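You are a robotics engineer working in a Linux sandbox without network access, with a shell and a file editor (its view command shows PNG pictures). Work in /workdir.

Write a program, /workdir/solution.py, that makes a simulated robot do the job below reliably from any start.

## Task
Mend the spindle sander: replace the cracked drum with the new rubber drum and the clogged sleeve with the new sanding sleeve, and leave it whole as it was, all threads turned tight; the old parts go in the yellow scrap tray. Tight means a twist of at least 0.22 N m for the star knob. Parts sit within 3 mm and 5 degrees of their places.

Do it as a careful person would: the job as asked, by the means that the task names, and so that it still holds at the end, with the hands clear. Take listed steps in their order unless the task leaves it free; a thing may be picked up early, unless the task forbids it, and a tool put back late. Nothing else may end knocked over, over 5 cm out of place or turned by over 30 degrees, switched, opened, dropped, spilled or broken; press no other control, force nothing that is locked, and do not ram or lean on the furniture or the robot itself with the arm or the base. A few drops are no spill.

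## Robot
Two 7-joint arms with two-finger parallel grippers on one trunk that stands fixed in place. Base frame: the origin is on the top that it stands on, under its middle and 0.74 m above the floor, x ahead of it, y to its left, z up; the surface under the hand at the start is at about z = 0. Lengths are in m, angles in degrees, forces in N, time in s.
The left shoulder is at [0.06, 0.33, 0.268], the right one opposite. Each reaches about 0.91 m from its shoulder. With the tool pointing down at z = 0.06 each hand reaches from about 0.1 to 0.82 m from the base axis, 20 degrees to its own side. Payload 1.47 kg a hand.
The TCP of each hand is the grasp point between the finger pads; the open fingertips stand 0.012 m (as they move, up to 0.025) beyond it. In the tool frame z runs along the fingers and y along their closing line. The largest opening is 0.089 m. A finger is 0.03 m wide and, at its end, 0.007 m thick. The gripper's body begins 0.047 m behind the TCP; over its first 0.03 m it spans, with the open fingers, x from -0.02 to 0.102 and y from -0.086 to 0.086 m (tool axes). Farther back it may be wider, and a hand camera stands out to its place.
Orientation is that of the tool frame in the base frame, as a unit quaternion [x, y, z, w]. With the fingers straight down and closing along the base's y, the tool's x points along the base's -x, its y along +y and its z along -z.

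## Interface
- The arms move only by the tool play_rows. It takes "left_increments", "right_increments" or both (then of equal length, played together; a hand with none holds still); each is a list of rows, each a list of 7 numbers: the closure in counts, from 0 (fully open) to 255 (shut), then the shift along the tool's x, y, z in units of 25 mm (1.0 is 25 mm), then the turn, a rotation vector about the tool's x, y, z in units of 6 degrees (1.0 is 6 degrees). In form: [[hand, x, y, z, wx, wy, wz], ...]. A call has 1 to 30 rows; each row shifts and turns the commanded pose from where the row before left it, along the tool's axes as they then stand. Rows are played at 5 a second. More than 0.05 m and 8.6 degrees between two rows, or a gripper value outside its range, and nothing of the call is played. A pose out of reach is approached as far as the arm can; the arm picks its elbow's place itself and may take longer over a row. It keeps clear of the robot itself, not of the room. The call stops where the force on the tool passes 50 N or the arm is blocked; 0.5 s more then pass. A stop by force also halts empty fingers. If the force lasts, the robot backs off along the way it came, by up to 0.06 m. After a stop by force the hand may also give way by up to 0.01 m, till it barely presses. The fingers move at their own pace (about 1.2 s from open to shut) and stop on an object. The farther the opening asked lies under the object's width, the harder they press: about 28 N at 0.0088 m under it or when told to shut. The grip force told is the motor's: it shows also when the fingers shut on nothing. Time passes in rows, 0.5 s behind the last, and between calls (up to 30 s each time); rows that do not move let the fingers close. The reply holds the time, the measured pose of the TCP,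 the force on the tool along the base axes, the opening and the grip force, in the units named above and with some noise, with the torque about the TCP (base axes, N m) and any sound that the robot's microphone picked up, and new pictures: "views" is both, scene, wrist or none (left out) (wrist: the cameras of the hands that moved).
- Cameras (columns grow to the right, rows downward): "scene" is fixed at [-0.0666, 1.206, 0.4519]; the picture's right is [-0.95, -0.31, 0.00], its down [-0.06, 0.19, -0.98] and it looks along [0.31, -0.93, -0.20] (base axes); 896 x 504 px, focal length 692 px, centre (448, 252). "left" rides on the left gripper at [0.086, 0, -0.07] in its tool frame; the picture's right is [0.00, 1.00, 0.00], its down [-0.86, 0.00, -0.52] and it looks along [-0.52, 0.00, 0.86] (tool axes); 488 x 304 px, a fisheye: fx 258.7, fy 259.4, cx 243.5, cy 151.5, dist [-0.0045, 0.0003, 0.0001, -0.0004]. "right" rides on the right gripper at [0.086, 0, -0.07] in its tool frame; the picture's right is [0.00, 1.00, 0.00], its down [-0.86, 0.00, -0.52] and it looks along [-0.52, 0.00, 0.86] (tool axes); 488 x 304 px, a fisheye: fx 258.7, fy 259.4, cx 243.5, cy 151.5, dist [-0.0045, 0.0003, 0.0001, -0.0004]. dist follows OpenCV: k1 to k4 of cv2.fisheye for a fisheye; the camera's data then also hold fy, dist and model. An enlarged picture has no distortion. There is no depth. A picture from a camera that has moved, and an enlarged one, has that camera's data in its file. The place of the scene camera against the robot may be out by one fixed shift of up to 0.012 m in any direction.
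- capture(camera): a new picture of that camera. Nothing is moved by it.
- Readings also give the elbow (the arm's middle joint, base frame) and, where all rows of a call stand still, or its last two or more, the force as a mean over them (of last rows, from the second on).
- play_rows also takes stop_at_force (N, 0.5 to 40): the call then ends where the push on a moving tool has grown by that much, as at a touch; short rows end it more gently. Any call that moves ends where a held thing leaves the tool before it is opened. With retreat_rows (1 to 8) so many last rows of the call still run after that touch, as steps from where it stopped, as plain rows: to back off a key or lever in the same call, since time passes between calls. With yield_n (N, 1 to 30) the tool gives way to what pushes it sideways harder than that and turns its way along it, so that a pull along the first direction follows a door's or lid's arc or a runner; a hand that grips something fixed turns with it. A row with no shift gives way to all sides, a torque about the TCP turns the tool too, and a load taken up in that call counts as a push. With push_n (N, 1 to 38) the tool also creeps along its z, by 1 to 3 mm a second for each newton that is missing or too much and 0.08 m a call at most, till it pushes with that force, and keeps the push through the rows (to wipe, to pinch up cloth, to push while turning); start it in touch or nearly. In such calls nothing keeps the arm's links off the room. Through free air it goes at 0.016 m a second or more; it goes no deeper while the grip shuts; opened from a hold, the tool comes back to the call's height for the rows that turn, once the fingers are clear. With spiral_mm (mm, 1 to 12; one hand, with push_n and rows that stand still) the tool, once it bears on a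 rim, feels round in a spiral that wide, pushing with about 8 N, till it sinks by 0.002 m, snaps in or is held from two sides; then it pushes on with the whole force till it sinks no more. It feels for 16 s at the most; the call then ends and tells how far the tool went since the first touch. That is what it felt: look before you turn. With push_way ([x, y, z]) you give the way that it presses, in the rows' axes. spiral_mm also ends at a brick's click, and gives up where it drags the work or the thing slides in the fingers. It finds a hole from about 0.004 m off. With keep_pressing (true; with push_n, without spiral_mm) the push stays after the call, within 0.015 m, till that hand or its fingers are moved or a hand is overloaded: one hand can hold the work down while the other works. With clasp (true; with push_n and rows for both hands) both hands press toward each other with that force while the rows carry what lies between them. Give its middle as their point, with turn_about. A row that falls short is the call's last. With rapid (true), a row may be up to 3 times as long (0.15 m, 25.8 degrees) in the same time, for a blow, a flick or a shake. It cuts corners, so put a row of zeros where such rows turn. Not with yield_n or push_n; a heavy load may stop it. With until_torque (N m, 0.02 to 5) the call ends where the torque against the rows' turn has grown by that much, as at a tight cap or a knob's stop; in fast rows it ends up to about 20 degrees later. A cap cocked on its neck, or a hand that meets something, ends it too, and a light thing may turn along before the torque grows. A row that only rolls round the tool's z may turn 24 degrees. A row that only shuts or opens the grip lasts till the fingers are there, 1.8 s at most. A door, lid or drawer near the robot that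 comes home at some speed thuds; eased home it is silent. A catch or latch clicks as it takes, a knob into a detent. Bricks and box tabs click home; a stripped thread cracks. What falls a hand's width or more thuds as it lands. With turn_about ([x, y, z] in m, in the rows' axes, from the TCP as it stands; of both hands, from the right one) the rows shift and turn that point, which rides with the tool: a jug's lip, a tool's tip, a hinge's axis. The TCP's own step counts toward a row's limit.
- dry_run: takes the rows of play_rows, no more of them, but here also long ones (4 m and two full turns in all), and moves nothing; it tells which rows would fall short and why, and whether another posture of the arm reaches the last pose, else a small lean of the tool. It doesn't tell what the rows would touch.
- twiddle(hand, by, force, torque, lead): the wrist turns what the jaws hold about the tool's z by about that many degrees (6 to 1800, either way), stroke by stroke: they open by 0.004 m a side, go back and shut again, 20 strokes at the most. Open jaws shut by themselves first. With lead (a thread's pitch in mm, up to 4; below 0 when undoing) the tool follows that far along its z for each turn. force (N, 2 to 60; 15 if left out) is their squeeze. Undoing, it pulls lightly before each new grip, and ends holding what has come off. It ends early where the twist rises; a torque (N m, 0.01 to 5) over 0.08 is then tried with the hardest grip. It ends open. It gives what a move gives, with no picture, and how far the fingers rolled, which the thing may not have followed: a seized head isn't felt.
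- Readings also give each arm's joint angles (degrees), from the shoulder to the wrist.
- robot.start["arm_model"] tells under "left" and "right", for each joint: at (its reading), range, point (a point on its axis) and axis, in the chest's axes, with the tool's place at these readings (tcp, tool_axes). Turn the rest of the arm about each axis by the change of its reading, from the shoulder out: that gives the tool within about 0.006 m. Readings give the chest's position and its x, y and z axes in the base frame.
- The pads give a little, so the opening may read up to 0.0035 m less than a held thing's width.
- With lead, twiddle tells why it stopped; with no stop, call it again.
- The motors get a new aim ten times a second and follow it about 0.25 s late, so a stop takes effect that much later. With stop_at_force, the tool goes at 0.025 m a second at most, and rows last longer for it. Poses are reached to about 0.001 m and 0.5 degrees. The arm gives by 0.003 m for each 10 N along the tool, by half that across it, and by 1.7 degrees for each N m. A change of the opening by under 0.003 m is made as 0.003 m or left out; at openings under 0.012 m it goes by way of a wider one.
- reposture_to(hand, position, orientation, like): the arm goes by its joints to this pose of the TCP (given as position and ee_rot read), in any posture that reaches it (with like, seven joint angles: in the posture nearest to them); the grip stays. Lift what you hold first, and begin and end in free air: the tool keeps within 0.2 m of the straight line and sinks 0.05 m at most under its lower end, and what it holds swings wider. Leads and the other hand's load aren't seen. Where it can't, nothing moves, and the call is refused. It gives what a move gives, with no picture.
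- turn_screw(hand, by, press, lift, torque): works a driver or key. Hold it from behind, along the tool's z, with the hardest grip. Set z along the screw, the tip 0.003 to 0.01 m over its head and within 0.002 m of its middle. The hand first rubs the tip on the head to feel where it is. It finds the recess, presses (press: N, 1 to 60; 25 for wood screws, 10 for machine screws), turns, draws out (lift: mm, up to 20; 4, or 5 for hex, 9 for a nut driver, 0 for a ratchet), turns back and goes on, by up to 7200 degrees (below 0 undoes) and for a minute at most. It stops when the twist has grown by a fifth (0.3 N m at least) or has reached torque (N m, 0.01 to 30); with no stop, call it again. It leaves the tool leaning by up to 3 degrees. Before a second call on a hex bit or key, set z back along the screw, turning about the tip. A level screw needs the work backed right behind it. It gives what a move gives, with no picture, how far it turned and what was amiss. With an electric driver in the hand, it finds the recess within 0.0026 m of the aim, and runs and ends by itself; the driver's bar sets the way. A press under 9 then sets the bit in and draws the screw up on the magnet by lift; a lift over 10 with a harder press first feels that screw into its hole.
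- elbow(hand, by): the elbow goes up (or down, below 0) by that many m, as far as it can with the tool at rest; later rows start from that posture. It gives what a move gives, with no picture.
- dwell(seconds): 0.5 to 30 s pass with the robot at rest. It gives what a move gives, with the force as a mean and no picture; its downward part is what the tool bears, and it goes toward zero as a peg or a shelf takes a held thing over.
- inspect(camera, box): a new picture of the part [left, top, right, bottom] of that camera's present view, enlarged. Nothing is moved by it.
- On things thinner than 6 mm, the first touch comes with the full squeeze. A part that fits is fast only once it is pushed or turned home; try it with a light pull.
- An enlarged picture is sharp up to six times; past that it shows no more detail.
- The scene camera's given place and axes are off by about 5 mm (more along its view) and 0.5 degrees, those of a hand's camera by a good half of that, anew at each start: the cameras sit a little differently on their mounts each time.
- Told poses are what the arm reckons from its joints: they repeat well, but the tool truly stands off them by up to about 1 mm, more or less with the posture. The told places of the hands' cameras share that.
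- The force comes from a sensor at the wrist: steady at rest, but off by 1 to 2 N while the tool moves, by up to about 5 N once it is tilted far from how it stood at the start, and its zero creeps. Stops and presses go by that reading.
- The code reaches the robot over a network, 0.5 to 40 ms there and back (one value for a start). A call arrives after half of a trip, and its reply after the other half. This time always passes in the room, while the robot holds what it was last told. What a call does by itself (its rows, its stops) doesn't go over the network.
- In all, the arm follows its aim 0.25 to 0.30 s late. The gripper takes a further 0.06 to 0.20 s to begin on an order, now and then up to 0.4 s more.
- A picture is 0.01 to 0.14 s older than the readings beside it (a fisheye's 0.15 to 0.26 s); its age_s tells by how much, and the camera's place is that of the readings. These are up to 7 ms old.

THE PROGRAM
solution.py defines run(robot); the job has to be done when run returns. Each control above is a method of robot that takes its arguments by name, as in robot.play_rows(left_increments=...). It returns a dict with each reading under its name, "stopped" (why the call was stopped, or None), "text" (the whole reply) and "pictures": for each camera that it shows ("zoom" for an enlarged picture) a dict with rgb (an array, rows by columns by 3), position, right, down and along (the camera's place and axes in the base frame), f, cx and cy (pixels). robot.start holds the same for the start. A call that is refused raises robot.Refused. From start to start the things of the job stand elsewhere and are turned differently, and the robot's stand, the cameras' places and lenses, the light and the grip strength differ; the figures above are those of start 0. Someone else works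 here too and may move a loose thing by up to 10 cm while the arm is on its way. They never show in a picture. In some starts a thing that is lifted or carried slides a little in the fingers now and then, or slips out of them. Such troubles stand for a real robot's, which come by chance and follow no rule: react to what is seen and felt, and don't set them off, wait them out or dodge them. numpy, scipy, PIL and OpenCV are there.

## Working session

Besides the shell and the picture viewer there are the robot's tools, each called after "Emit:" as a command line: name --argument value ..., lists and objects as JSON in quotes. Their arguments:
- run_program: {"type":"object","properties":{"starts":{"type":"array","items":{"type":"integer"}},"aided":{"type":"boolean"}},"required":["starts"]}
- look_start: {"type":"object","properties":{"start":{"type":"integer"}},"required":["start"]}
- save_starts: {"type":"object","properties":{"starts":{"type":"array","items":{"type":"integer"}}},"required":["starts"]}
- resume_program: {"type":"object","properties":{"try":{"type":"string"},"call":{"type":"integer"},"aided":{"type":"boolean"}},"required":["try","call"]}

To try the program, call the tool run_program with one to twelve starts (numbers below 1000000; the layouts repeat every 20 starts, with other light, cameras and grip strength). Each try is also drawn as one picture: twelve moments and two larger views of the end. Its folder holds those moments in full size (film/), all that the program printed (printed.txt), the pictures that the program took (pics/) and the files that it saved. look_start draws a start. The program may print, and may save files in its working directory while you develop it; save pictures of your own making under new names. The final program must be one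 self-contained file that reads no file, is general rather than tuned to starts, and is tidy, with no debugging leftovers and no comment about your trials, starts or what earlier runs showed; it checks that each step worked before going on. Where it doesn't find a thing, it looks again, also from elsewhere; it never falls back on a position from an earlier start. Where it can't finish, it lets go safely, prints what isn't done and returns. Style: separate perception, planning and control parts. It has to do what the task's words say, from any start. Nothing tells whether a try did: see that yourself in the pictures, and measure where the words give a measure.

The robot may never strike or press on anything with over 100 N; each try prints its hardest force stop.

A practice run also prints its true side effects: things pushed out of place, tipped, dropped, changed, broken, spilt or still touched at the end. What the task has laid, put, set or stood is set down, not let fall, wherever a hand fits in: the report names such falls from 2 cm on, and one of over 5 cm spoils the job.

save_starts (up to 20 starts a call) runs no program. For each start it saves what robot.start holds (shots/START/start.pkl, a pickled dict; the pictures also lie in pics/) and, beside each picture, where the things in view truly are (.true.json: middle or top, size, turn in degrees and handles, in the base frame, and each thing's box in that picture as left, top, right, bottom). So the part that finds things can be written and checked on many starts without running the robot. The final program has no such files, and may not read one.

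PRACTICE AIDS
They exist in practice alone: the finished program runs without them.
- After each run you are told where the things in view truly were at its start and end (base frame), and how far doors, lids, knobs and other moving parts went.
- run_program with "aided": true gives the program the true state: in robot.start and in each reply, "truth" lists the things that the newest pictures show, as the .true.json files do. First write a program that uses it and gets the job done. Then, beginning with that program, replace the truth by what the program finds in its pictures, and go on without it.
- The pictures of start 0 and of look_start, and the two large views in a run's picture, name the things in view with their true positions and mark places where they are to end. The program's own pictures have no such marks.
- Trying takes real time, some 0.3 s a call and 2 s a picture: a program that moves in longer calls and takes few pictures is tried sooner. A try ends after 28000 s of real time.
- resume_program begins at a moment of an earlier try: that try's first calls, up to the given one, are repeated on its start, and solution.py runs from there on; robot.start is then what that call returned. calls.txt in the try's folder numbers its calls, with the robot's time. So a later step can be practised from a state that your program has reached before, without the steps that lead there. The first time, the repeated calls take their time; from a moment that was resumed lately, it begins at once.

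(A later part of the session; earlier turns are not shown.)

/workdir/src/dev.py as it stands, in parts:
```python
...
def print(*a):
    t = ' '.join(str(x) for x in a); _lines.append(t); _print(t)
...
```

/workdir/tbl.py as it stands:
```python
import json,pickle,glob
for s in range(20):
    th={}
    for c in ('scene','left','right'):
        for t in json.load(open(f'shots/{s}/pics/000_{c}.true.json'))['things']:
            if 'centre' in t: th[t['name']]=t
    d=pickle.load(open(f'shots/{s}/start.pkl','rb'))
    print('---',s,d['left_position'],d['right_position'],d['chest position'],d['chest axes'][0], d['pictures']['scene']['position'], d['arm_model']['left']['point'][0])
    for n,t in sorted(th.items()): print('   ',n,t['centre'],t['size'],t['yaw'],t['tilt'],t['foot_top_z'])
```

```bash
cd /workdir; ls -la --time-style=full-iso runs/013_start14 runs/013_start1; tail -25 runs/013_start14/log.txt | cut -c1-260; for d in runs/013_*; do echo == $d; cat $d/printed.txt | cut -c1-200 | tail -8; done
```

```text
runs/013_start1:
total 15412
drwxr-xr-x  4 agent agent     4096 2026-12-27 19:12:14.658260013 +0000 .
drwxr-xr-x 23 agent agent     4096 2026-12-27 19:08:14.538251237 +0000 ..
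-rw-r--r--  1 agent agent     3515 1970-01-01 00:00:00.000000000 +0000 calls.txt
drwxr-xr-x  2 agent agent     4096 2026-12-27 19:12:14.582260010 +0000 film
-rw-r--r--  1 agent agent  1456313 1970-01-01 00:00:00.000000000 +0000 film.png
-rw-r--r--  1 agent agent 14251302 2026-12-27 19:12:03.674259611 +0000 log.pkl
-rw-r--r--  1 agent agent    24706 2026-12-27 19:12:03.650139185 +0000 log.txt
drwxr-xr-x  2 agent agent     4096 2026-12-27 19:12:03.594861929 +0000 pics
-rw-r--r--  1 agent agent      463 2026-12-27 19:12:01.742734179 +0000 printed.txt
-rw-r--r--  1 agent agent    14918 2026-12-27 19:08:14.544413421 +0000 solution.py

runs/013_start14:
total 12144
drwxr-xr-x  4 agent agent     4096 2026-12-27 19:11:02.242257366 +0000 .
drwxr-xr-x 23 agent agent     4096 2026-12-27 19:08:14.538251237 +0000 ..
-rw-r--r--  1 agent agent     2524 1970-01-01 00:00:00.000000000 +0000 calls.txt
drwxr-xr-x  2 agent agent     4096 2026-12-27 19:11:02.198257364 +0000 film
-rw-r--r--  1 agent agent  1304604 1970-01-01 00:00:00.000000000 +0000 film.png
-rw-r--r--  1 agent agent 11066592 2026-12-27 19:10:51.262256965 +0000 log.pkl
-rw-r--r--  1 agent agent    17240 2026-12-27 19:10:51.239755141 +0000 log.txt
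drwxr-xr-x  2 agent agent     4096 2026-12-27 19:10:51.198430364 +0000 pics
-rw-r--r--  1 agent agent     1126 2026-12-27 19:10:51.266256965 +0000 printed.txt
-rw-r--r--  1 agent agent    14918 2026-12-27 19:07:50.387223771 +0000 solution.py
  #104 r play_ro  t213 p[0.1994, -0.1347, 0.2001] yaw-126 F[0.2, -0.9, -0.1] M[0.15, 0.02, 0.0] o0.0601 g0 J[101, -61, -38, 157, -33, 79, 32]  
  #105 capture tray {'camera': 'right'}
  #106 r play_ro  t217 p[0.1665, 0.0805, 0.2297] yaw-105 F[0.1, -0.4, 0.0] M[0.07, 0.0, 0.01] o0.0601 g0 J[132, -14, -53, 125, -13, 63, 10]  
  #107 inspect bare {'camera': 'right', 'box': [155, 60, 336, 241]}
  #108 capture top {'camera': 'right'}
  #109 r play_ro  t219 p[0.1671, 0.0814, 0.3592] yaw-105 F[0.2, -0.5, 0.0] M[0.08, 0.03, 0.0] o0.0601 g0 J[134, -17, -49, 106, -13, 85, 11]  
  #110 r repostu  t223 p[0.265, -0.5882, 0.4197] yaw129 F[-0.3, -0.5, -0.2] M[0.09, -0.06, 0.0] o0.0601 g0 J[-51, -25, 0, 109, 0, 95, 0]  
  #111 l repostu  t226 p[0.1646, 0.0802, 0.3799] yaw113 F[-0.1, -0.2, -0.3] M[0.03, -0.01, 0.0] o0.0888 g0 J[65, -38, 1, 125, 0, 93, -1]  
  #112 l play_ro  t227 p[0.1645, 0.0801, 0.3802] yaw113 F[-0.1, -0.1, -0.2] M[0.02, -0.03, -0.01] o0.0659 g0 J[65, -38, 1, 125, 0, 93, -1]  
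  #114 l play_ro  t231 p[0.1991, 0.3019, 0.1296] yaw168 F[0.0, -0.4, 0.0] M[0.04, -0.02, -0.02] o0.0659 g0 J[32, -66, -23, 175, -19, 80, 18]  
  #115 capture near new rubber drum {'camera': 'left'}
  #116 inspect near new rubber drum {'camera': 'left', 'box': [176, 44, 313, 182]}
  #117 l play_ro  t233 p[0.2001, 0.302, 0.0577] yaw169 F[0.7, 0.4, 4.3] M[-0.11, 0.01, 0.0] o0.0693 g1 J[44, -62, -52, 180, -46, 70, 30]  
        T new rubber drum [0.191, 0.276, 0.034] yaw 88.0 tilt 29  in tool [ 0.3 27.1 24.2]
  #118 l play_ro  t235 p[0.2009, 0.3023, 0.0589] yaw169 F[0.9, 1.3, 7.1] M[-0.08, -0.02, 0.01] o0.0319 g1 J[44, -62, -52, 180, -46, 70, 30]  
        T new rubber drum [0.192, 0.281, 0.034] yaw 91.0 tilt 40  in tool [-0.2 22.6 25.4]
  #119 l play_ro  t237 p[0.1999, 0.3022, 0.0812] yaw169 F[0.5, 0.7, 2.7] M[-0.02, -0.04, 0.01] o0.0292 g0 J[44, -68, -46, 179, -41, 76, 30]  
        T new rubber drum [0.19, 0.273, 0.034] yaw 89.0 tilt 26  in tool [ 4.2 30.3 47.3]
  #120 inspect held new rubber drum {'camera': 'left', 'box': [158, 0, 488, 304]}
LOST new rubber drum
  #121 capture lost {'camera': 'left'}
  #122 l play_ro  t239 p[0.1992, 0.3018, 0.3304] yaw169 F[-0.1, -0.2, 0.0] M[0.03, -0.02, -0.01] o0.0288 g0 J[57, -65, -20, 140, -13, 111, 34]  
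        T new rubber drum [0.185, 0.26, 0.03] yaw 86.0 tilt 0  in tool [ 45.5  42.3 297.2]
  #123 capture lost {'camera': 'left'}
  #124 capture lost {'camera': 'scene'}
== runs/013_start1
new rubber drum off [0.    0.001] 0
new rubber drum at [ 0.265 -0.07   0.134] [ 0.2653 -0.0696  0.1611] [-0.2  0.2  1.2]
new sanding sleeve off [0.001 0.   ] 0
new sanding sleeve at [ 0.264 -0.071  0.135] [ 0.2649 -0.0711  0.1606] [ 0.5 -0.4  0.6]
clamp washer off [0. 0.] 0
clamp washer at [ 0.265 -0.07   0.17 ] [ 0.2651 -0.0697  0.1937] [0.6 0.3 1. ]
star knob off [0.    0.001] 0
star knob at [ 0.265 -0.07   0.196] [ 0.2649 -0.0699  0.2172] [-0.3  0.4  0.6]
== runs/013_start13
new rubber drum off [0.    0.001] 0
new rubber drum at [ 0.215 -0.02   0.134] [ 0.2151 -0.0197  0.1606] [-0.3  0.5  0.9]
new sanding sleeve off [0.001 0.   ] 0
new sanding sleeve at [ 0.215 -0.02   0.134] [ 0.2148 -0.0204  0.1609] [-0.3  0.3  1.1]
clamp washer off [0. 0.] 0
clamp washer at [ 0.215 -0.019  0.17 ] [ 0.2154 -0.0194  0.1935] [-0.2  0.   0.5]
star knob off [0.001 0.001] 0
star knob at [ 0.215 -0.02   0.196] [ 0.2152 -0.0199  0.2168] [0.  0.7 0.3]
== runs/013_start14
         ~~~~^^^^^
  File "solution.py", line 164, in run
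    h.must(at(xy, 0.057), step=0.015); h.grip(w - (0.0055 if 'sleeve' in name else 0.008)); h.must(at(xy, 0.08), step=0.01, still=2); held(h, name, w)
                                                                                                                                      ~~~~^^^^^^^^^^^^
  File "solution.py", line 120, in held
    if abs(h.opening - w) > 0.005: print('LOST', name); snap(h, 'lost'); h.go(at(h.aim[0], 0.33)); snap(h, 'lost'); robot.capture(camera='scene'); raise Trouble('lost ' + name)
                                                                                                                                                   ^^^^^^^^^^^^^^^^^^^^^^^^^^^^^
<run_path>.Trouble: lost new rubber drum
== runs/013_start2
new rubber drum off [ 0.    -0.001] 0
new rubber drum at [ 0.265 -0.07   0.134] [ 0.265  -0.0701  0.1608] [-0.3  0.5  0.8]
new sanding sleeve off [0. 0.] 0
new sanding sleeve at [ 0.265 -0.069  0.135] [ 0.2652 -0.0698  0.1598] [-0.1  0.1  0.4]
clamp washer off [-0.001  0.   ] 0
clamp washer at [ 0.266 -0.07   0.189] [ 0.2648 -0.0702  0.2126] [-0.3 -0.1 -0.2]
star knob off [-0.001  0.   ] 1
star knob at [ 0.265 -0.07   0.196] [ 0.2644 -0.0701  0.2171] [-0.1 -0.3  0.3]
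== runs/013_start3
  File "solution.py", line 206, in call
    rep = f(**kw); s.n += 1; s._keep(name, kw, rep)
           ~~~~~~~~~~~~^^
Refused: -0.2871621621621734 is not a number from 0 to 255
== runs/013_start4
new rubber drum off [0.001 0.   ] 0
new rubber drum at [0.265 0.13  0.134] [0.2651 0.1298 0.1609] [-0.2  0.3  0.5]
new sanding sleeve off [0.001 0.   ] 0
new sanding sleeve at [0.265 0.13  0.134] [0.2651 0.13   0.1607] [-0.1 -0.1  0.6]
clamp washer off [ 0.    -0.001] 0
clamp washer at [0.265 0.131 0.19 ] [0.2653 0.13   0.2127] [-0.2 -0.1 -0.2]
star knob off [ 0.    -0.001] 0
star knob at [0.265 0.13  0.196] [0.2653 0.1293 0.2172] [-0.3 -0.5  0.7]
== runs/013_start5
new rubber drum off [0. 0.] 0
new rubber drum at [0.265 0.03  0.134] [0.2651 0.0302 0.1615] [-0.2  0.3  0.6]
new sanding sleeve off [0. 0.] 0
new sanding sleeve at [0.265 0.03  0.134] [0.265  0.0296 0.1606] [ 0.5 -0.1 -0.2]
clamp washer off [-0.001  0.   ] 0
clamp washer at [0.266 0.03  0.17 ] [0.2648 0.0301 0.1935] [-0.4 -0.3 -0.1]
star knob off [0.    0.002] 0
star knob at [0.265 0.03  0.196] [0.2651 0.0315 0.217 ] [-0.2  0.  -0.3]
== runs/013_start7
  File "solution.py", line 206, in call
    rep = f(**kw); s.n += 1; s._keep(name, kw, rep)
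           ~~~~~~~~~~~~^^
Refused: -0.2871621621621734 is not a number from 0 to 255
== runs/013_start8
new rubber drum off [0.    0.001] 0
new rubber drum at [ 0.265 -0.07   0.158] [ 0.2644 -0.0697  0.185 ] [ 0.   0.5 -1.1]
new sanding sleeve off [-0.001  0.   ] 0
new sanding sleeve at [ 0.266 -0.07   0.134] [ 0.2656 -0.0707  0.16  ] [ 0.   0.1 -0.3]
clamp washer off [0. 0.] 0
clamp washer at [ 0.265 -0.07   0.17 ] [ 0.2649 -0.0701  0.1936] [ 0.4 -0.3  1. ]
star knob off [0.001 0.   ] 1
star knob at [ 0.265 -0.07   0.196] [ 0.2652 -0.0707  0.2169] [ 0.4 -0.4  0.6]
== runs/013_start9
new rubber drum off [ 0.    -0.001] 0
new rubber drum at [0.265 0.08  0.134] [0.2654 0.0795 0.1612] [-0.1  0.7  0.4]
new sanding sleeve off [ 0.    -0.001] 0
new sanding sleeve at [0.265 0.081 0.134] [0.2654 0.0804 0.1608] [ 0.2  0.3 -0.3]
clamp washer off [-0.001  0.   ] 0
clamp washer at [0.265 0.08  0.17 ] [0.2648 0.08   0.1939] [-0.3 -0.4  0.6]
star knob off [-0.001  0.001] 0
star knob at [0.265 0.08  0.196] [0.2649 0.0812 0.2164] [0.2 0.1 0.5]
```

```bash
cd /workdir; python3 tbl.py | cut -c1-220; cat mont.py; ls shots/0/pics; cat shots/0/pics/*left*.true.json | head -80
```

```text
--- 0 [0.3128, 0.2353, 0.4804] [0.3849, -0.074, 0.3862] [0.0001, 0.0, 0.2681] [1.0, 0.0004, 0.0] [-0.0666  1.206   0.4519] [0.06, 0.33, 0.0]
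    clamp washer [0.265, 0.03, 0.17] [0.044, 0.042, 0.012] -90.0 0 [0.164, 0.176]
    clogged sleeve [0.265, 0.03, 0.134] [0.044, 0.044, 0.059] -90.0 0 [0.104, 0.163]
    leaflet [0.53, -0.147, 0.133] [0.42, 0.193, 0.265] -103.0 0 [0.0, 0.265]
    new rubber drum [0.224, 0.23, 0.03] [0.038, 0.038, 0.06] -46.0 0 [0.0, 0.06]
    new sanding sleeve [0.341, 0.322, 0.03] [0.044, 0.044, 0.059] -59.0 0 [0.0, 0.059]
    spindle sander [0.27, 0.03, 0.093] [0.23, 0.19, 0.185] -90.0 0 [0.0, 0.185]
    star knob [0.265, 0.03, 0.189] [0.042, 0.039, 0.026] -90.0 0 [0.176, 0.202]
    yellow scrap tray [0.27, -0.225, 0.018] [0.18, 0.15, 0.035] -90.0 0 [0.0, 0.035]
--- 1 [0.3766, 0.1095, 0.419] [0.3463, -0.1831, 0.4588] [0.0001, 0.0001, 0.2682] [1.0, 0.0004, 0.0] [-0.0625 -0.1315  1.093 ] [0.06, 0.33, 0.0]
    clamp washer [0.265, -0.07, 0.17] [0.044, 0.042, 0.012] -90.0 0 [0.164, 0.176]
    clogged sleeve [0.265, -0.07, 0.134] [0.044, 0.044, 0.059] -90.0 0 [0.104, 0.163]
    leaflet [0.596, -0.217, 0.133] [0.42, 0.193, 0.265] -91.0 0 [0.0, 0.265]
    new rubber drum [0.197, 0.162, 0.03] [0.038, 0.038, 0.06] 147.0 0 [0.0, 0.06]
    new sanding sleeve [0.341, 0.257, 0.03] [0.044, 0.044, 0.059] -122.0 0 [0.0, 0.059]
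    spindle sander [0.27, -0.07, 0.093] [0.23, 0.19, 0.185] -90.0 0 [0.0, 0.185]
    star knob [0.265, -0.07, 0.189] [0.042, 0.039, 0.026] -90.0 0 [0.176, 0.202]
--- 2 [0.3846, 0.0701, 0.411] [0.327, -0.2149, 0.4701] [-0.0002, -0.0, 0.2679] [1.0, 0.0004, 0.0] [-0.197  -1.3324  0.51  ] [0.06, 0.33, 0.0]
    clamp washer [0.265, -0.07, 0.17] [0.044, 0.042, 0.012] -90.0 0 [0.164, 0.176]
    clogged sleeve [0.265, -0.07, 0.134] [0.044, 0.044, 0.059] -90.0 0 [0.104, 0.163]
    new rubber drum [0.42, 0.014, 0.03] [0.038, 0.038, 0.06] 163.0 0 [0.0, 0.06]
    new sanding sleeve [0.184, 0.211, 0.03] [0.044, 0.044, 0.059] -57.0 0 [0.0, 0.059]
    spindle sander [0.27, -0.07, 0.093] [0.23, 0.19, 0.185] -90.0 0 [0.0, 0.185]
    star knob [0.265, -0.07, 0.189] [0.042, 0.039, 0.026] -90.0 0 [0.176, 0.202]
--- 3 [0.2849, 0.2689, 0.4413] [0.3205, -0.0138, 0.4687] [0.0, 0.0001, 0.268] [1.0, 0.0004, 0.0] [0.0256 0.8198 0.4494] [0.06, 0.33, 0.0]
    clamp washer [0.215, 0.08, 0.17] [0.044, 0.042, 0.012] -90.0 0 [0.164, 0.176]
    clogged sleeve [0.215, 0.08, 0.134] [0.044, 0.044, 0.059] -90.0 0 [0.104, 0.163]
    new rubber drum [0.374, 0.276, 0.03] [0.038, 0.038, 0.06] 75.0 0 [0.0, 0.06]
    new sanding sleeve [0.191, 0.287, 0.03] [0.044, 0.044, 0.059] -52.0 0 [0.0, 0.059]
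    spindle sander [0.22, 0.08, 0.093] [0.23, 0.19, 0.185] -90.0 0 [0.0, 0.185]
    star knob [0.215, 0.08, 0.189] [0.042, 0.039, 0.026] -90.0 0 [0.176, 0.202]
--- 4 [0.3385, 0.464, 0.4393] [0.3178, 0.0418, 0.4807] [0.0, 0.0001, 0.2679] [1.0, 0.0, 0.0] [0.0918 0.9762 0.3947] [0.06, 0.33, 0.0]
    clamp washer [0.265, 0.13, 0.17] [0.044, 0.042, 0.012] -90.0 0 [0.164, 0.176]
    clogged sleeve [0.265, 0.13, 0.134] [0.044, 0.044, 0.059] -90.0 0 [0.104, 0.163]
    new rubber drum [0.447, 0.276, 0.03] [0.038, 0.038, 0.06] 65.0 0 [0.0, 0.06]
    new sanding sleeve [0.32, 0.392, 0.03] [0.044, 0.044, 0.059] 124.0 0 [0.0, 0.059]
    spindle sander [0.27, 0.13, 0.093] [0.23, 0.19, 0.185] -90.0 0 [0.0, 0.185]
    star knob [0.265, 0.13, 0.189] [0.042, 0.039, 0.026] -90.0 0 [0.176, 0.202]
--- 5 [0.3326, 0.2071, 0.478] [0.3788, -0.0991, 0.3784] [0.0001, -0.0001, 0.268] [1.0, 0.0004, 0.0] [0.0662 0.8194 0.4803] [0.06, 0.33, 0.0]
    clamp washer [0.265, 0.03, 0.17] [0.044, 0.042, 0.012] -90.0 0 [0.164, 0.176]
    clogged sleeve [0.265, 0.03, 0.134] [0.044, 0.044, 0.059] -90.0 0 [0.104, 0.163]
    leaflet [0.545, -0.123, 0.133] [0.42, 0.193, 0.265] -101.0 0 [0.0, 0.265]
    new rubber drum [0.292, 0.209, 0.03] [0.038, 0.038, 0.06] -128.0 0 [0.0, 0.06]
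    new sanding sleeve [0.182, 0.276, 0.03] [0.044, 0.044, 0.059] 88.0 0 [0.0, 0.059]
    spindle sander [0.27, 0.03, 0.093] [0.23, 0.19, 0.185] -90.0 0 [0.0, 0.185]
    star knob [0.265, 0.03, 0.189] [0.042, 0.039, 0.026] -90.0 0 [0.176, 0.202]
    yellow scrap tray [0.27, -0.225, 0.018] [0.18, 0.15, 0.035] -90.0 0 [0.0, 0.035]
--- 6 [0.3776, 0.1066, 0.4392] [0.4368, -0.2312, 0.3906] [0.0002, 0.0, 0.2679] [1.0, 0.0, 0.0] [ 0.1617 -0.9447  0.5518] [0.06, 0.33, 0.0]
    clamp washer [0.265, -0.07, 0.17] [0.044, 0.042, 0.012] -90.0 0 [0.164, 0.176]
    clogged sleeve [0.265, -0.07, 0.134] [0.044, 0.044, 0.059] -90.0 0 [0.104, 0.163]
    leaflet [0.575, -0.244, 0.133] [0.42, 0.193, 0.265] -85.0 0 [0.0, 0.265]
    new rubber drum [0.159, 0.204, 0.03] [0.038, 0.038, 0.06] -138.0 0 [0.0, 0.06]
    new sanding sleeve [0.257, 0.128, 0.03] [0.044, 0.044, 0.059] 165.0 0 [0.0, 0.059]
    spindle sander [0.27, -0.07, 0.093] [0.23, 0.19, 0.185] -90.0 0 [0.0, 0.185]
    star knob [0.265, -0.07, 0.189] [0.042, 0.039, 0.026] -90.0 0 [0.176, 0.202]
    yellow scrap tray [0.27, -0.325, 0.018] [0.18, 0.15, 0.035] -90.0 0 [0.0, 0.035]
--- 7 [0.3647, 0.145, 0.4089] [0.3372, -0.1995, 0.4791] [0.0001, -0.0, 0.268] [1.0, 0.0004, 0.0] [-0.0617 -0.1451  1.0643] [0.06, 0.33, 0.0]
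    clamp washer [0.265, -0.07, 0.17] [0.044, 0.042, 0.012] -90.0 0 [0.164, 0.176]
    clogged sleeve [0.265, -0.07, 0.134] [0.044, 0.044, 0.059] -90.0 0 [0.104, 0.163]
    leaflet [0.531, -0.176, 0.133] [0.42, 0.193, 0.265] -98.0 0 [0.0, 0.265]
    new rubber drum [0.257, 0.127, 0.03] [0.038, 0.038, 0.06] -147.0 0 [0.0, 0.06]
    new sanding sleeve [0.328, 0.238, 0.03] [0.044, 0.044, 0.059] -1.0 0 [0.0, 0.059]
    spindle sander [0.27, -0.07, 0.093] [0.23, 0.19, 0.185] -90.0 0 [0.0, 0.185]
    star knob [0.265, -0.07, 0.189] [0.042, 0.039, 0.026] -90.0 0 [0.176, 0.202]
--- 8 [0.3694, 0.1283, 0.4052] [0.3451, -0.1865, 0.4513] [-0.0002, -0.0, 0.268] [1.0, 0.0004, 0.0] [-0.1505  0.3123  0.9724] [0.06, 0.33, 0.0]
    clamp washer [0.265, -0.07, 0.17] [0.044, 0.042, 0.012] -90.0 0 [0.164, 0.176]
    clogged sleeve [0.265, -0.07, 0.134] [0.044, 0.044, 0.059] -90.0 0 [0.104, 0.163]
    leaflet [0.504, -0.242, 0.133] [0.42, 0.193, 0.265] -85.0 0 [0.0, 0.265]
    new rubber drum [0.236, 0.158, 0.03] [0.038, 0.038, 0.06] -131.0 0 [0.0, 0.06]
    new sanding sleeve [0.21, 0.236, 0.03] [0.044, 0.044, 0.059] -150.0 0 [0.0, 0.059]
    spindle sander [0.27, -0.07, 0.093] [0.23, 0.19, 0.185] -90.0 0 [0.0, 0.185]
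    star knob [0.265, -0.07, 0.189] [0.042, 0.039, 0.026] -90.0 0 [0.176, 0.202]
--- 9 [0.3057, 0.2445, 0.4082] [0.3912, 0.0141, 0.3948] [-0.0, -0.0001, 0.2681] [1.0, 0.0004, 0.0] [-0.0433  0.0706  1.0945] [0.06, 0.33, 0.0]
    clamp washer [0.265, 0.08, 0.17] [0.044, 0.042, 0.012] -90.0 0 [0.164, 0.176]
    clogged sleeve [0.265, 0.08, 0.134] [0.044, 0.044, 0.059] -90.0 0 [0.104, 0.163]
    leaflet [0.522, -0.082, 0.133] [0.42, 0.193, 0.265] -99.0 0 [0.0, 0.265]
    new rubber drum [0.082, 0.139, 0.03] [0.038, 0.038, 0.06] 166.0 0 [0.0, 0.06]
    new sanding sleeve [0.262, 0.288, 0.03] [0.044, 0.044, 0.059] 128.0 0 [0.0, 0.059]
    spindle sander [0.27, 0.08, 0.093] [0.23, 0.19, 0.185] -90.0 0 [0.0, 0.185]
    star knob [0.265, 0.08, 0.189] [0.042, 0.039, 0.026] -90.0 0 [0.176, 0.202]
    yellow scrap tray [0.27, -0.175, 0.018] [0.18, 0.15, 0.035] -90.0 0 [0.0, 0.035]
--- 10 [0.2692, 0.2844, 0.4822] [0.3188, 0.0288, 0.4594] [-0.0001, -0.0001, 0.2681] [1.0, 0.0, 0.0] [-0.7141 -0.7893  1.2985] [0.06, 0.33, 0.0]
    clamp washer [0.215, 0.13, 0.17] [0.044, 0.042, 0.012] -90.0 0 [0.164, 0.176]
    clogged sleeve [0.215, 0.13, 0.134] [0.044, 0.044, 0.059] -90.0 0 [0.104, 0.163]
    leaflet [0.505, -0.103, 0.133] [0.42, 0.193, 0.265] -91.0 0 [0.0, 0.265]
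    new rubber drum [0.363, 0.388, 0.03] [0.038, 0.038, 0.06] -111.0 0 [0.0, 0.06]
    new sanding sleeve [0.275, 0.362, 0.03] [0.044, 0.044, 0.059] -60.0 0 [0.0, 0.059]
    spindle sander [0.22, 0.13, 0.093] [0.23, 0.19, 0.185] -90.0 0 [0.0, 0.185]
    star knob [0.215, 0.13, 0.189] [0.042, 0.039, 0.026] -90.0 0 [0.176, 0.202]
--- 11 [0.3376, 0.1985, 0.432] [0.356, -0.1642, 0.4456] [-0.0, 0.0, 0.2681] [1.0, 0.0004, 0.0] [ 0.0931 -0.9301  0.5671] [0.06, 0.33, 0.0]
    clamp washer [0.265, -0.02, 0.17] [0.044, 0.042, 0.012] -90.0 0 [0.164, 0.176]
    clogged sleeve [0.265, -0.02, 0.134] [0.044, 0.044, 0.059] -90.0 0 [0.104, 0.163]
    leaflet [0.535, -0.293, 0.133] [0.42, 0.193, 0.265] -82.0 0 [0.0, 0.265]
    new rubber drum [0.409, 0.237, 0.03] [0.038, 0.038, 0.06] 74.0 0 [0.0, 0.06]
    new sanding sleeve [0.318, 0.188, 0.03] [0.044, 0.044, 0.059] -17.0 0 [0.0, 0.059]
    spindle sander [0.27, -0.02, 0.093] [0.23, 0.19, 0.185] -90.0 0 [0.0, 0.185]
    star knob [0.265, -0.02, 0.189] [0.042, 0.039, 0.026] -90.0 0 [0.176, 0.202]
--- 12 [0.3843, 0.259, 0.3886] [0.3861, -0.0637, 0.4797] [-0.0, 0.0, 0.2679] [1.0, 0.0004, 0.0] [-0.3041  1.5078  0.4917] [0.06, 0.33, 0.0]
    clamp washer [0.265, 0.03, 0.17] [0.044, 0.042, 0.012] -90.0 0 [0.164, 0.176]
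    clogged sleeve [0.265, 0.03, 0.134] [0.044, 0.044, 0.059] -90.0 0 [0.104, 0.163]
    new rubber drum [0.166, 0.243, 0.03] [0.038, 0.038, 0.06] -37.0 0 [0.0, 0.06]
    new sanding sleeve [0.276, 0.211, 0.03] [0.044, 0.044, 0.059] -132.0 0 [0.0, 0.059]
    spindle sander [0.27, 0.03, 0.093] [0.23, 0.19, 0.185] -90.0 0 [0.0, 0.185]
    star knob [0.265, 0.03, 0.189] [0.042, 0.039, 0.026] -90.0 0 [0.176, 0.202]
--- 13 [0.3374, 0.1985, 0.4348] [0.5495, -0.3302, 0.3568] [0.0, 0.0, 0.268] [1.0, 0.0, 0.0] [-0.028  -0.5765  0.8964] [0.06, 0.33, 0.0]
    clamp washer [0.215, -0.02, 0.17] [0.044, 0.042, 0.012] -90.0 0 [0.164, 0.176]
    clogged sleeve [0.215, -0.02, 0.134] [0.044, 0.044, 0.059] -90.0 0 [0.104, 0.163]
    leaflet [0.501, -0.226, 0.133] [0.42, 0.193, 0.265] -89.0 0 [0.0, 0.265]
    new rubber drum [0.163, 0.256, 0.03] [0.038, 0.038, 0.06] 164.0 0 [0.0, 0.06]
    new sanding sleeve [0.384, 0.287, 0.03] [0.044, 0.044, 0.059] -140.0 0 [0.0, 0.059]
    star knob [0.215, -0.02, 0.189] [0.042, 0.039, 0.026] -90.0 0 [0.176, 0.202]
--- 14 [0.3864, 0.5076, 0.454] [0.3268, -0.3299, 0.3566] [0.0001, 0.0001, 0.2678] [1.0, 0.0, 0.0] [ 0.0371 -0.6648  0.8273] [0.06, 0.33, 0.0]
    clamp washer [0.165, 0.08, 0.17] [0.044, 0.042, 0.012] -90.0 0 [0.164, 0.176]
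    clogged sleeve [0.165, 0.08, 0.134] [0.044, 0.044, 0.059] -90.0 0 [0.104, 0.163]
    leaflet [0.449, -0.121, 0.133] [0.42, 0.193, 0.265] -82.0 0 [0.0, 0.265]
    new rubber drum [0.199, 0.302, 0.03] [0.038, 0.038, 0.06] 83.0 0 [0.0, 0.06]
    new sanding sleeve [0.3, 0.279, 0.03] [0.044, 0.044, 0.059] -62.0 0 [0.0, 0.059]
    oil can [0.53, 0.52, 0.093] [0.186, 0.078, 0.186] -70.0 0 [0.0, 0.186]
    star knob [0.165, 0.08, 0.189] [0.042, 0.039, 0.026] -90.0 0 [0.176, 0.202]
    yellow scrap tray [0.17, -0.175, 0.018] [0.18, 0.15, 0.035] -90.0 0 [0.0, 0.035]
--- 15 [0.3805, 0.0944, 0.4242] [0.346, -0.1842, 0.403] [-0.0001, 0.0, 0.2679] [1.0, 0.0004, 0.0] [ 0.0436 -0.859   0.5685] [0.06, 0.33, 0.0]
    clamp washer [0.265, -0.07, 0.17] [0.044, 0.042, 0.012] -90.0 0 [0.164, 0.176]
    clogged sleeve [0.265, -0.07, 0.134] [0.044, 0.044, 0.059] -90.0 0 [0.104, 0.163]
    leaflet [0.583, -0.209, 0.133] [0.42, 0.193, 0.265] -79.0 0 [0.0, 0.265]
    new rubber drum [0.414, 0.19, 0.03] [0.038, 0.038, 0.06] -108.0 0 [0.0, 0.06]
    new sanding sleeve [0.329, 0.228, 0.03] [0.044, 0.044, 0.059] -12.0 0 [0.0, 0.059]
    spindle sander [0.27, -0.07, 0.093] [0.23, 0.19, 0.185] -90.0 0 [0.0, 0.185]
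    star knob [0.265, -0.07, 0.189] [0.042, 0.039, 0.026] -90.0 0 [0.176, 0.202]
    yellow scrap tray [0.27, -0.325, 0.018] [0.18, 0.15, 0.035] -90.0 0 [0.0, 0.035]
--- 16 [0.4083, 0.4846, 0.4219] [0.3912, 0.0142, 0.4232] [-0.0001, 0.0, 0.2681] [1.0, 0.0004, 0.0] [-0.1353 -0.0552  1.0891] [0.06, 0.33, 0.0]
    clamp washer [0.215, 0.08, 0.17] [0.044, 0.042, 0.012] -90.0 0 [0.164, 0.176]
    clogged sleeve [0.215, 0.08, 0.134] [0.044, 0.044, 0.059] -90.0 0 [0.104, 0.163]
    leaflet [0.479, -0.154, 0.133] [0.42, 0.193, 0.265] -96.0 0 [0.0, 0.265]
    new rubber drum [0.383, 0.266, 0.03] [0.038, 0.038, 0.06] -147.0 0 [0.0, 0.06]
    new sanding sleeve [0.286, 0.301, 0.03] [0.044, 0.044, 0.059] -19.0 0 [0.0, 0.059]
    oil can [0.58, 0.521, 0.093] [0.186, 0.078, 0.186] -70.0 0 [0.0, 0.186]
    spindle sander [0.22, 0.08, 0.093] [0.23, 0.19, 0.185] -90.0 0 [0.0, 0.185]
    star knob [0.215, 0.08, 0.189] [0.042, 0.039, 0.026] -90.0 0 [0.176, 0.202]
--- 17 [0.324, 0.2205, 0.4268] [0.3268, -0.3297, 0.4271] [-0.0, 0.0, 0.2681] [1.0, 0.0, 0.0] [-0.1707  0.1168  1.0902] [0.06, 0.33, 0.0]
    clamp washer [0.215, 0.03, 0.17] [0.044, 0.042, 0.012] -90.0 0 [0.164, 0.176]
    clogged sleeve [0.215, 0.03, 0.134] [0.044, 0.044, 0.059] -90.0 0 [0.104, 0.163]
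    leaflet [0.453, -0.298, 0.133] [0.42, 0.193, 0.265] -89.0 0 [0.0, 0.265]
    new rubber drum [0.166, 0.236, 0.03] [0.038, 0.038, 0.06] 98.0 0 [0.0, 0.06]
    new sanding sleeve [0.304, 0.265, 0.03] [0.044, 0.044, 0.059] -27.0 0 [0.0, 0.059]
    spindle sander [0.22, 0.03, 0.093] [0.23, 0.19, 0.185] -90.0 0 [0.0, 0.185]
    star knob [0.215, 0.03, 0.189] [0.042, 0.039, 0.026] -90.0 0 [0.176, 0.202]
    yellow scrap tray [0.22, -0.225, 0.018] [0.18, 0.15, 0.035] -90.0 0 [0.0, 0.035]
--- 18 [0.4579, 0.0704, 0.4423] [0.3215, -0.2231, 0.4478] [0.0001, -0.0001, 0.268] [1.0, 0.0, 0.0] [-0.108   0.0294  1.1438] [0.06, 0.33, 0.0]
    clamp washer [0.265, -0.07, 0.17] [0.044, 0.042, 0.012] -90.0 0 [0.164, 0.176]
    clogged sleeve [0.265, -0.07, 0.134] [0.044, 0.044, 0.059] -90.0 0 [0.104, 0.163]
    new rubber drum [0.107, 0.194, 0.03] [0.038, 0.038, 0.06] -139.0 0 [0.0, 0.06]
    new sanding sleeve [0.261, 0.093, 0.03] [0.044, 0.044, 0.059] 64.0 0 [0.0, 0.059]
    spindle sander [0.27, -0.07, 0.093] [0.23, 0.19, 0.185] -90.0 0 [0.0, 0.185]
    star knob [0.265, -0.07, 0.189] [0.042, 0.039, 0.026] -90.0 0 [0.176, 0.202]
--- 19 [0.3639, 0.1459, 0.4099] [0.3614, -0.1512, 0.3771] [-0.0001, 0.0, 0.268] [1.0, 0.0004, 0.0] [-0.1432 -0.1106  1.1174] [0.06, 0.33, 0.0]
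    clamp washer [0.265, -0.07, 0.17] [0.044, 0.042, 0.012] -90.0 0 [0.164, 0.176]
    clogged sleeve [0.265, -0.07, 0.134] [0.044, 0.044, 0.059] -90.0 0 [0.104, 0.163]
    leaflet [0.585, -0.268, 0.133] [0.42, 0.193, 0.265] -82.0 0 [0.0, 0.265]
    new rubber drum [0.213, 0.219, 0.03] [0.038, 0.038, 0.06] 0.0 0 [0.0, 0.06]
    new sanding sleeve [0.271, 0.307, 0.03] [0.044, 0.044, 0.059] -46.0 0 [0.0, 0.059]
    spindle sander [0.27, -0.07, 0.093] [0.23, 0.19, 0.185] -90.0 0 [0.0, 0.185]
    star knob [0.265, -0.07, 0.189] [0.042, 0.039, 0.026] -90.0 0 [0.176, 0.202]
    yellow scrap tray [0.27, -0.325, 0.018] [0.18, 0.15, 0.035] -90.0 0 [0.0, 0.035]
import sys
from PIL import Image, ImageDraw
def mont(files,out,cols=3,scale=1.0):
    ims=[Image.open(f).convert('RGB') for f in files]
    ims=[i.resize((int(i.width*scale),int(i.height*scale)),Image.LANCZOS) if scale!=1 else i for i in ims]
    w=max(i.width for i in ims);h=max(i.height for i in ims)
    W=Image.new('RGB',(w*min(cols,len(ims)),h*((len(ims)+cols-1)//cols)))
    for k,i in enumerate(ims):
        ImageDraw.Draw(i).text((2,2),'/'.join(files[k].split('/')[-3::2]),fill=(255,255,0))
        W.paste(i,((k%cols)*w,(k//cols)*h))
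    W.save(out)
if __name__=='__main__':
    mont(sys.argv[4:],sys.argv[1],int(sys.argv[2]),float(sys.argv[3]))
000_left.json
000_left.png
000_left.true.json
000_right.json
000_right.png
000_right.true.json
000_scene.json
000_scene.png
000_scene.true.json
{"time_s": 0.0, "things": [{"name": "new rubber drum", "centre": [0.224, 0.23, 0.03], "size": [0.038, 0.038, 0.06], "yaw": -46.0, "tilt": 0, "foot_top_z": [0.0, 0.06], "box": [229, -1, 251, 19]}, {"name": "new sanding sleeve", "centre": [0.341, 0.322, 0.03], "size": [0.044, 0.044, 0.059], "yaw": -59.0, "tilt": 0, "foot_top_z": [0.0, 0.059], "box": [272, 54, 299, 81]}, {"name": "clamp washer", "centre": [0.265, 0.03, 0.17], "size": [0.044, 0.042, 0.012], "yaw": -90.0, "tilt": 0, "foot_top_z": [0.164, 0.176], "box": [100, 30, 127, 60]}, {"name": "star knob", "centre": [0.265, 0.03, 0.189], "size": [0.042, 0.039, 0.026], "yaw": -90.0, "tilt": 0, "foot_top_z": [0.176, 0.202], "box": [88, 32, 120, 64]}, {"name": "clogged sleeve", "centre": [0.265, 0.03, 0.134], "size": [0.044, 0.044, 0.059], "yaw": -90.0, "tilt": 0, "foot_top_z": [0.104, 0.163], "box": [110, 27, 141, 58]}, {"name": "yellow scrap tray", "top": [0.27, -0.225, 0.004], "size": [0.166, 0.136], "yaw": -90.0}, {"name": "leaflet", "centre": [0.53, -0.147, 0.133], "size": [0.42, 0.193, 0.265], "yaw": -103.0, "tilt": 0, "foot_top_z": [0.0, 0.265], "box": [-8, 86, 180, 249]}, {"name": "spindle sander", "centre": [0.27, 0.03, 0.093], "size": [0.23, 0.19, 0.185], "yaw": -90.0, "tilt": 0, "foot_top_z": [0.0, 0.185], "box": [59, -18, 200, 94]}, {"name": "yellow scrap tray", "centre": [0.27, -0.225, 0.018], "size": [0.18, 0.15, 0.035], "yaw": -90.0, "tilt": 0, "foot_top_z": [0.0, 0.035], "box": [12, 11, 95, 91]}]}
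```

```bash
cd /workdir; python3 - <<'E'
import pickle,cv2,numpy as np
L=pickle.load(open('runs/013_start14/log.pkl','rb'))
for n,name,kw,tag,d,tr in L:
    if n>=110:
        t=[x for x in d.get('truth',[]) if x['name']=='new rubber drum']
        print(n,name,tag,d.get('time_s'),[(x['centre'],x['tilt']) for x in t])
        if d.get('pictures'):
            for c,p in d['pictures'].items():
                im=cv2.imdecode(p['png'],1); cv2.imwrite(f'pics/s14_{n}.png',im[:,:,::-1])
E
python3 mont.py pics/m.png 3 1 pics/s14_115.png pics/s14_116.png pics/s14_120.png pics/s14_121.png pics/s14_123.png; for d in runs/013_*; do echo $d; grep -c "T " $d/log.txt; done; tail -20 runs/013_start14/calls.txt
```

```text
110 reposture_to top 223.1 [([0.199, 0.302, 0.03], 0)]
111 reposture_to top 226.1 [([0.199, 0.302, 0.03], 0)]
112 play_rows top 227.4 [([0.199, 0.302, 0.03], 0)]
113 dry_run top None [([0.199, 0.302, 0.03], 0)]
114 play_rows top 231.4 [([0.199, 0.302, 0.03], 0)]
115 capture near new rubber drum None [([0.199, 0.302, 0.03], 0)]
116 inspect near new rubber drum None [([0.199, 0.302, 0.03], 0)]
117 play_rows near new rubber drum 233.2 [([0.191, 0.276, 0.034], 29)]
118 play_rows near new rubber drum 235.3 [([0.192, 0.281, 0.034], 40)]
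119 play_rows near new rubber drum 236.9 [([0.19, 0.273, 0.034], 26)]
120 inspect held new rubber drum None [([0.19, 0.273, 0.034], 26)]
121 capture lost None [([0.19, 0.273, 0.034], 26)]
122 play_rows lost 239.3 [([0.185, 0.26, 0.03], 0)]
123 capture lost None [([0.185, 0.26, 0.03], 0)]
124 capture lost None [([0.185, 0.26, 0.03], 0)]
runs/013_start1
38
runs/013_start13
37
runs/013_start14
28
runs/013_start2
38
runs/013_start3
0
runs/013_start4
148
runs/013_start5
41
runs/013_start7
0
runs/013_start8
40
runs/013_start9
114
105 213.4 s capture
106 217.0 s play_rows
107 217.1 s inspect
108 217.1 s capture
109 218.7 s play_rows
110 223.1 s reposture_to
111 226.1 s reposture_to
112 227.4 s play_rows
113 227.5 s dry_run
114 231.4 s play_rows
115 231.5 s capture
116 231.5 s inspect
117 233.2 s play_rows
118 235.3 s play_rows
119 236.9 s play_rows
120 236.9 s inspect
121 236.9 s capture
122 239.3 s play_rows
123 239.3 s capture
124 239.4 s capture
```

View /workdir/pics/m.png

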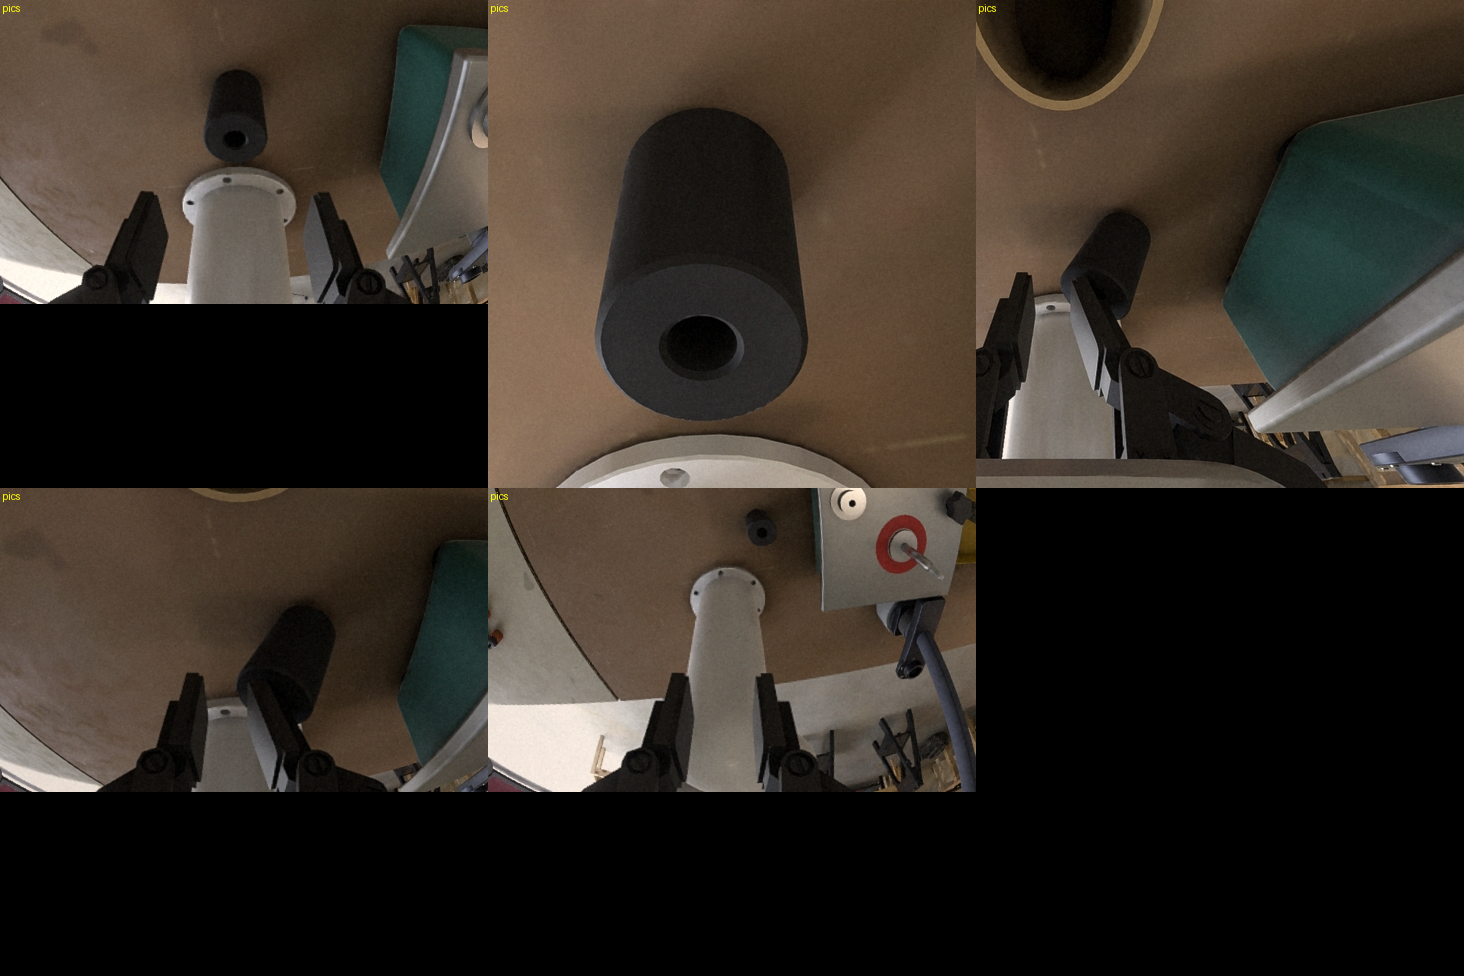

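```bash
cd /workdir; for s in 4 9; do echo == $s; grep "T " runs/013_start$s/log.txt | awk '{print $2,$3,$4}' | sort | uniq -c | sort -rn | head -12; done; grep -B1 "T " runs/013_start4/log.txt | cut -c1-150 | sed -n '1,60p'
```

```text
== 4
    107 long side board
     10 star knob [0.265,
      4 new sanding sleeve
      4 new rubber drum
      4 clamp washer [0.265,
      2 star knob [0.325,
      2 star knob [0.262,
      2 cracked drum [0.264,
      2 clogged sleeve [0.301,
      2 clamp washer [0.325,
      2 clamp washer [0.324,
      1 yellow scrap tray
== 9
     71 long side board
      9 star knob [0.265,
      5 new sanding sleeve
      4 new rubber drum
      3 clamp washer [0.265,
      2 star knob [0.268,
      2 cracked drum [0.266,
      2 clamp washer [0.326,
      2 clamp washer [0.266,
      1 yellow scrap tray
      1 star knob [0.326,
      1 star knob [0.325,
  #5 r repostu  t11 p[0.2645, -0.5892, 0.4203] yaw128 F[-0.1, -0.5, 0.4] M[0.06, -0.01, 0.0] o0.0888 g0 J[-51, -25, 0, 109, 0, 95, 0]  
        T long side board [0.235, -0.752, 0.031] yaw 0.0 tilt 0  in tool [109.7 125.6 388.7]
        T long side board [0.235, -0.798, 0.031] yaw 0.0 tilt 0  in tool [145.8 154.  388.6]
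  #6 l repostu  t13 p[0.3797, 0.1995, 0.4398] yaw-180 F[0.1, -0.2, 0.1] M[0.02, 0.02, 0.0] o0.0888 g0 J[21, -21, 0, 103, 0, 98, 22]  
        T long side board [0.235, -0.706, 0.031] yaw 0.0 tilt 0  in tool [-147.3  904.4  410.3]
        T long side board [0.235, -0.752, 0.031] yaw 0.0 tilt 0  in tool [-147.4  950.4  410.4]
        T long side board [0.235, -0.798, 0.031] yaw 0.0 tilt 0  in tool [-147.5  996.4  410.5]
  #7 l play_ro  t14 p[0.3798, 0.1999, 0.4398] yaw-180 F[0.2, -0.1, 0.0] M[0.01, 0.04, 0.0] o0.0888 g0 J[21, -21, 0, 103, 0, 98, 22]  
        T long side board [0.235, -0.706, 0.031] yaw 0.0 tilt 0  in tool [-149.2  904.5  410.3]
        T long side board [0.235, -0.752, 0.031] yaw 0.0 tilt 0  in tool [-149.4  950.5  410.4]
        T long side board [0.235, -0.798, 0.031] yaw 0.0 tilt 0  in tool [-149.6  996.5  410.5]
--
  #9 l play_ro  t19 p[0.2997, 0.1501, 0.4401] yaw60 F[0.0, 0.0, 0.0] M[0.01, 0.01, 0.0] o0.0888 g0 J[47, -29, -6, 109, -3, 100, -78]  
        T long side board [0.235, -0.706, 0.031] yaw 0.0 tilt 0  in tool [ 774.5 -372.5  407.2]
        T long side board [0.235, -0.752, 0.031] yaw 0.0 tilt 0  in tool [ 814.3 -395.6  407.1]
        T long side board [0.235, -0.798, 0.031] yaw 0.0 tilt 0  in tool [ 854.1 -418.7  407. ]
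--
  #11 l repostu  t21 p[0.2653, 0.1303, 0.3798] yaw136 F[0.0, -0.1, 0.3] M[0.02, 0.0, 0.0] o0.0888 g0 J[42, -35, 1, 123, 0, 92, 0]  
        T long side board [0.235, -0.706, 0.031] yaw 0.0 tilt 0  in tool [564.5 619.  346.7]
        T long side board [0.235, -0.752, 0.031] yaw 0.0 tilt 0  in tool [596.7 651.8 346.5]
        T long side board [0.235, -0.798, 0.031] yaw 0.0 tilt 0  in tool [628.9 684.7 346.4]
  #12 l play_ro  t24 p[0.2647, 0.13, 0.3291] yaw46 F[-0.1, -0.3, -0.2] M[0.04, -0.01, 0.0] o0.0888 g0 J[65, -39, -14, 133, -9, 85, -79]  
        T long side board [0.235, -0.706, 0.031] yaw 0.0 tilt 0  in tool [ 617.5 -564.4  298.1]
        T long side board [0.235, -0.752, 0.031] yaw 0.0 tilt 0  in tool [ 650.3 -596.6  298.1]
        T long side board [0.235, -0.798, 0.031] yaw 0.0 tilt 0  in tool [ 683.1 -628.8  298.1]
--
  #14 l play_ro  t30 p[0.2652, 0.1297, 0.3292] yaw-134 F[-0.2, -0.2, 0.0] M[0.03, -0.02, -0.01] o0.0888 g0 J[18, -39, 17, 132, 11, 86, 77]  
        T long side board [0.235, -0.706, 0.031] yaw 0.0 tilt 0  in tool [-618.8  562.9  297.4]
        T long side board [0.235, -0.752, 0.031] yaw 0.0 tilt 0  in tool [-651.7  595.1  297.3]
        T long side board [0.235, -0.798, 0.031] yaw 0.0 tilt 0  in tool [-684.6  627.2  297.3]
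--
  #16 l play_ro  t31 p[0.2645, 0.1306, 0.2493] yaw-134 F[-0.1, -0.4, 0.1] M[0.06, -0.01, 0.0] o0.0888 g0 J[19, -40, 20, 146, 13, 73, 76]  
        T long side board [0.235, -0.706, 0.031] yaw 0.0 tilt 0  in tool [-617.6  564.5  219.8]
        T long side board [0.235, -0.752, 0.031] yaw 0.0 tilt 0  in tool [-650.4  596.7  219.9]
        T long side board [0.235, -0.798, 0.031] yaw 0.0 tilt 0  in tool [-683.3  628.9  220. ]
--
  #18 l play_ro  t35 p[0.2646, 0.1301, 0.2492] yaw136 F[0.2, -0.2, 0.1] M[0.02, 0.03, 0.0] o0.0888 g0 J[41, -38, 2, 146, 1, 71, -1]  
        T long side board [0.235, -0.706, 0.031] yaw 0.0 tilt 0  in tool [561.3 619.2 221.3]
        T long side board [0.235, -0.752, 0.031] yaw 0.0 tilt 0  in tool [593.4 652.2 221.5]
        T long side board [0.235, -0.798, 0.031] yaw 0.0 tilt 0  in tool [625.5 685.2 221.7]
--
  #20 l play_ro  t38 p[0.2652, 0.1297, 0.2494] yaw46 F[-0.4, -0.2, -0.2] M[0.03, -0.06, 0.0] o0.0888 g0 J[62, -39, -14, 146, -9, 72, -80]  
        T long side board [0.235, -0.706, 0.031] yaw 0.0 tilt 0  in tool [ 620.8 -559.1  221.4]
        T long side board [0.235, -0.752, 0.031] yaw 0.0 tilt 0  in tool [ 653.9 -591.1  221.6]
        T long side board [0.235, -0.798, 0.031] yaw 0.0 tilt 0  in tool [ 686.9 -623.1  221.8]
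--
  #22 l play_ro  t39 p[0.265, 0.1299, 0.3592] yaw46 F[-0.2, 0.1, -0.3] M[0.0, -0.01, -0.01] o0.0888 g0 J[62, -38, -12, 127, -7, 89, -80]  
        T long side board [0.235, -0.706, 0.031] yaw 0.0 tilt 0  in tool [ 620.7 -558.9  331.2]
        T long side board [0.235, -0.752, 0.031] yaw 0.0 tilt 0  in tool [ 653.7 -591.   331.4]
        T long side board [0.235, -0.798, 0.031] yaw 0.0 tilt 0  in tool [ 686.7 -623.   331.6]
  #23 l repostu  t42 p[0.2653, 0.5889, 0.42] yaw-128 F[0.2, -0.1, -0.1] M[0.02, 0.02, -0.01] o0.0888 g0 J[-51, -25, 0, 109, 0, 96, 0]  
        T long side board [0.235, -0.706, 0.031] yaw 0.0 tilt 0  in tool [-1031.1   781.6   393.7]
        T long side board [0.235, -0.752, 0.031] yaw 0.0 tilt 0  in tool [-1067.1   810.2   393.8]
        T long side board [0.235, -0.798, 0.031] yaw 0.0 tilt 0  in tool [-1103.1   838.8   394. ]
--
  #39 r play_ro  t76 p[0.2658, 0.1299, 0.2095] yaw30 F[2.0, -2.9, 2.6] M[0.06, 0.04, 0.0] o0.0392 g25 J[45, 8, 21, 111, -3, 61, -141]  
        T star knob [0.265, 0.13, 0.19] yaw 150.0 tilt 0  in tool [ 0.7  0.5 19.5]
--
  #41 r play_ro  t83 p[0.2661, 0.13, 0.2103] yaw30 F[2.3, 0.4, 2.4] M[-0.03, 0.0, 0.04] o0.0392 g25 J[45, 7, 22, 111, -3, 61, -141]  
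        T star knob [0.265, 0.13, 0.191] yaw 30.0 tilt 0  in tool [ 1.   0.5 19.3]
```

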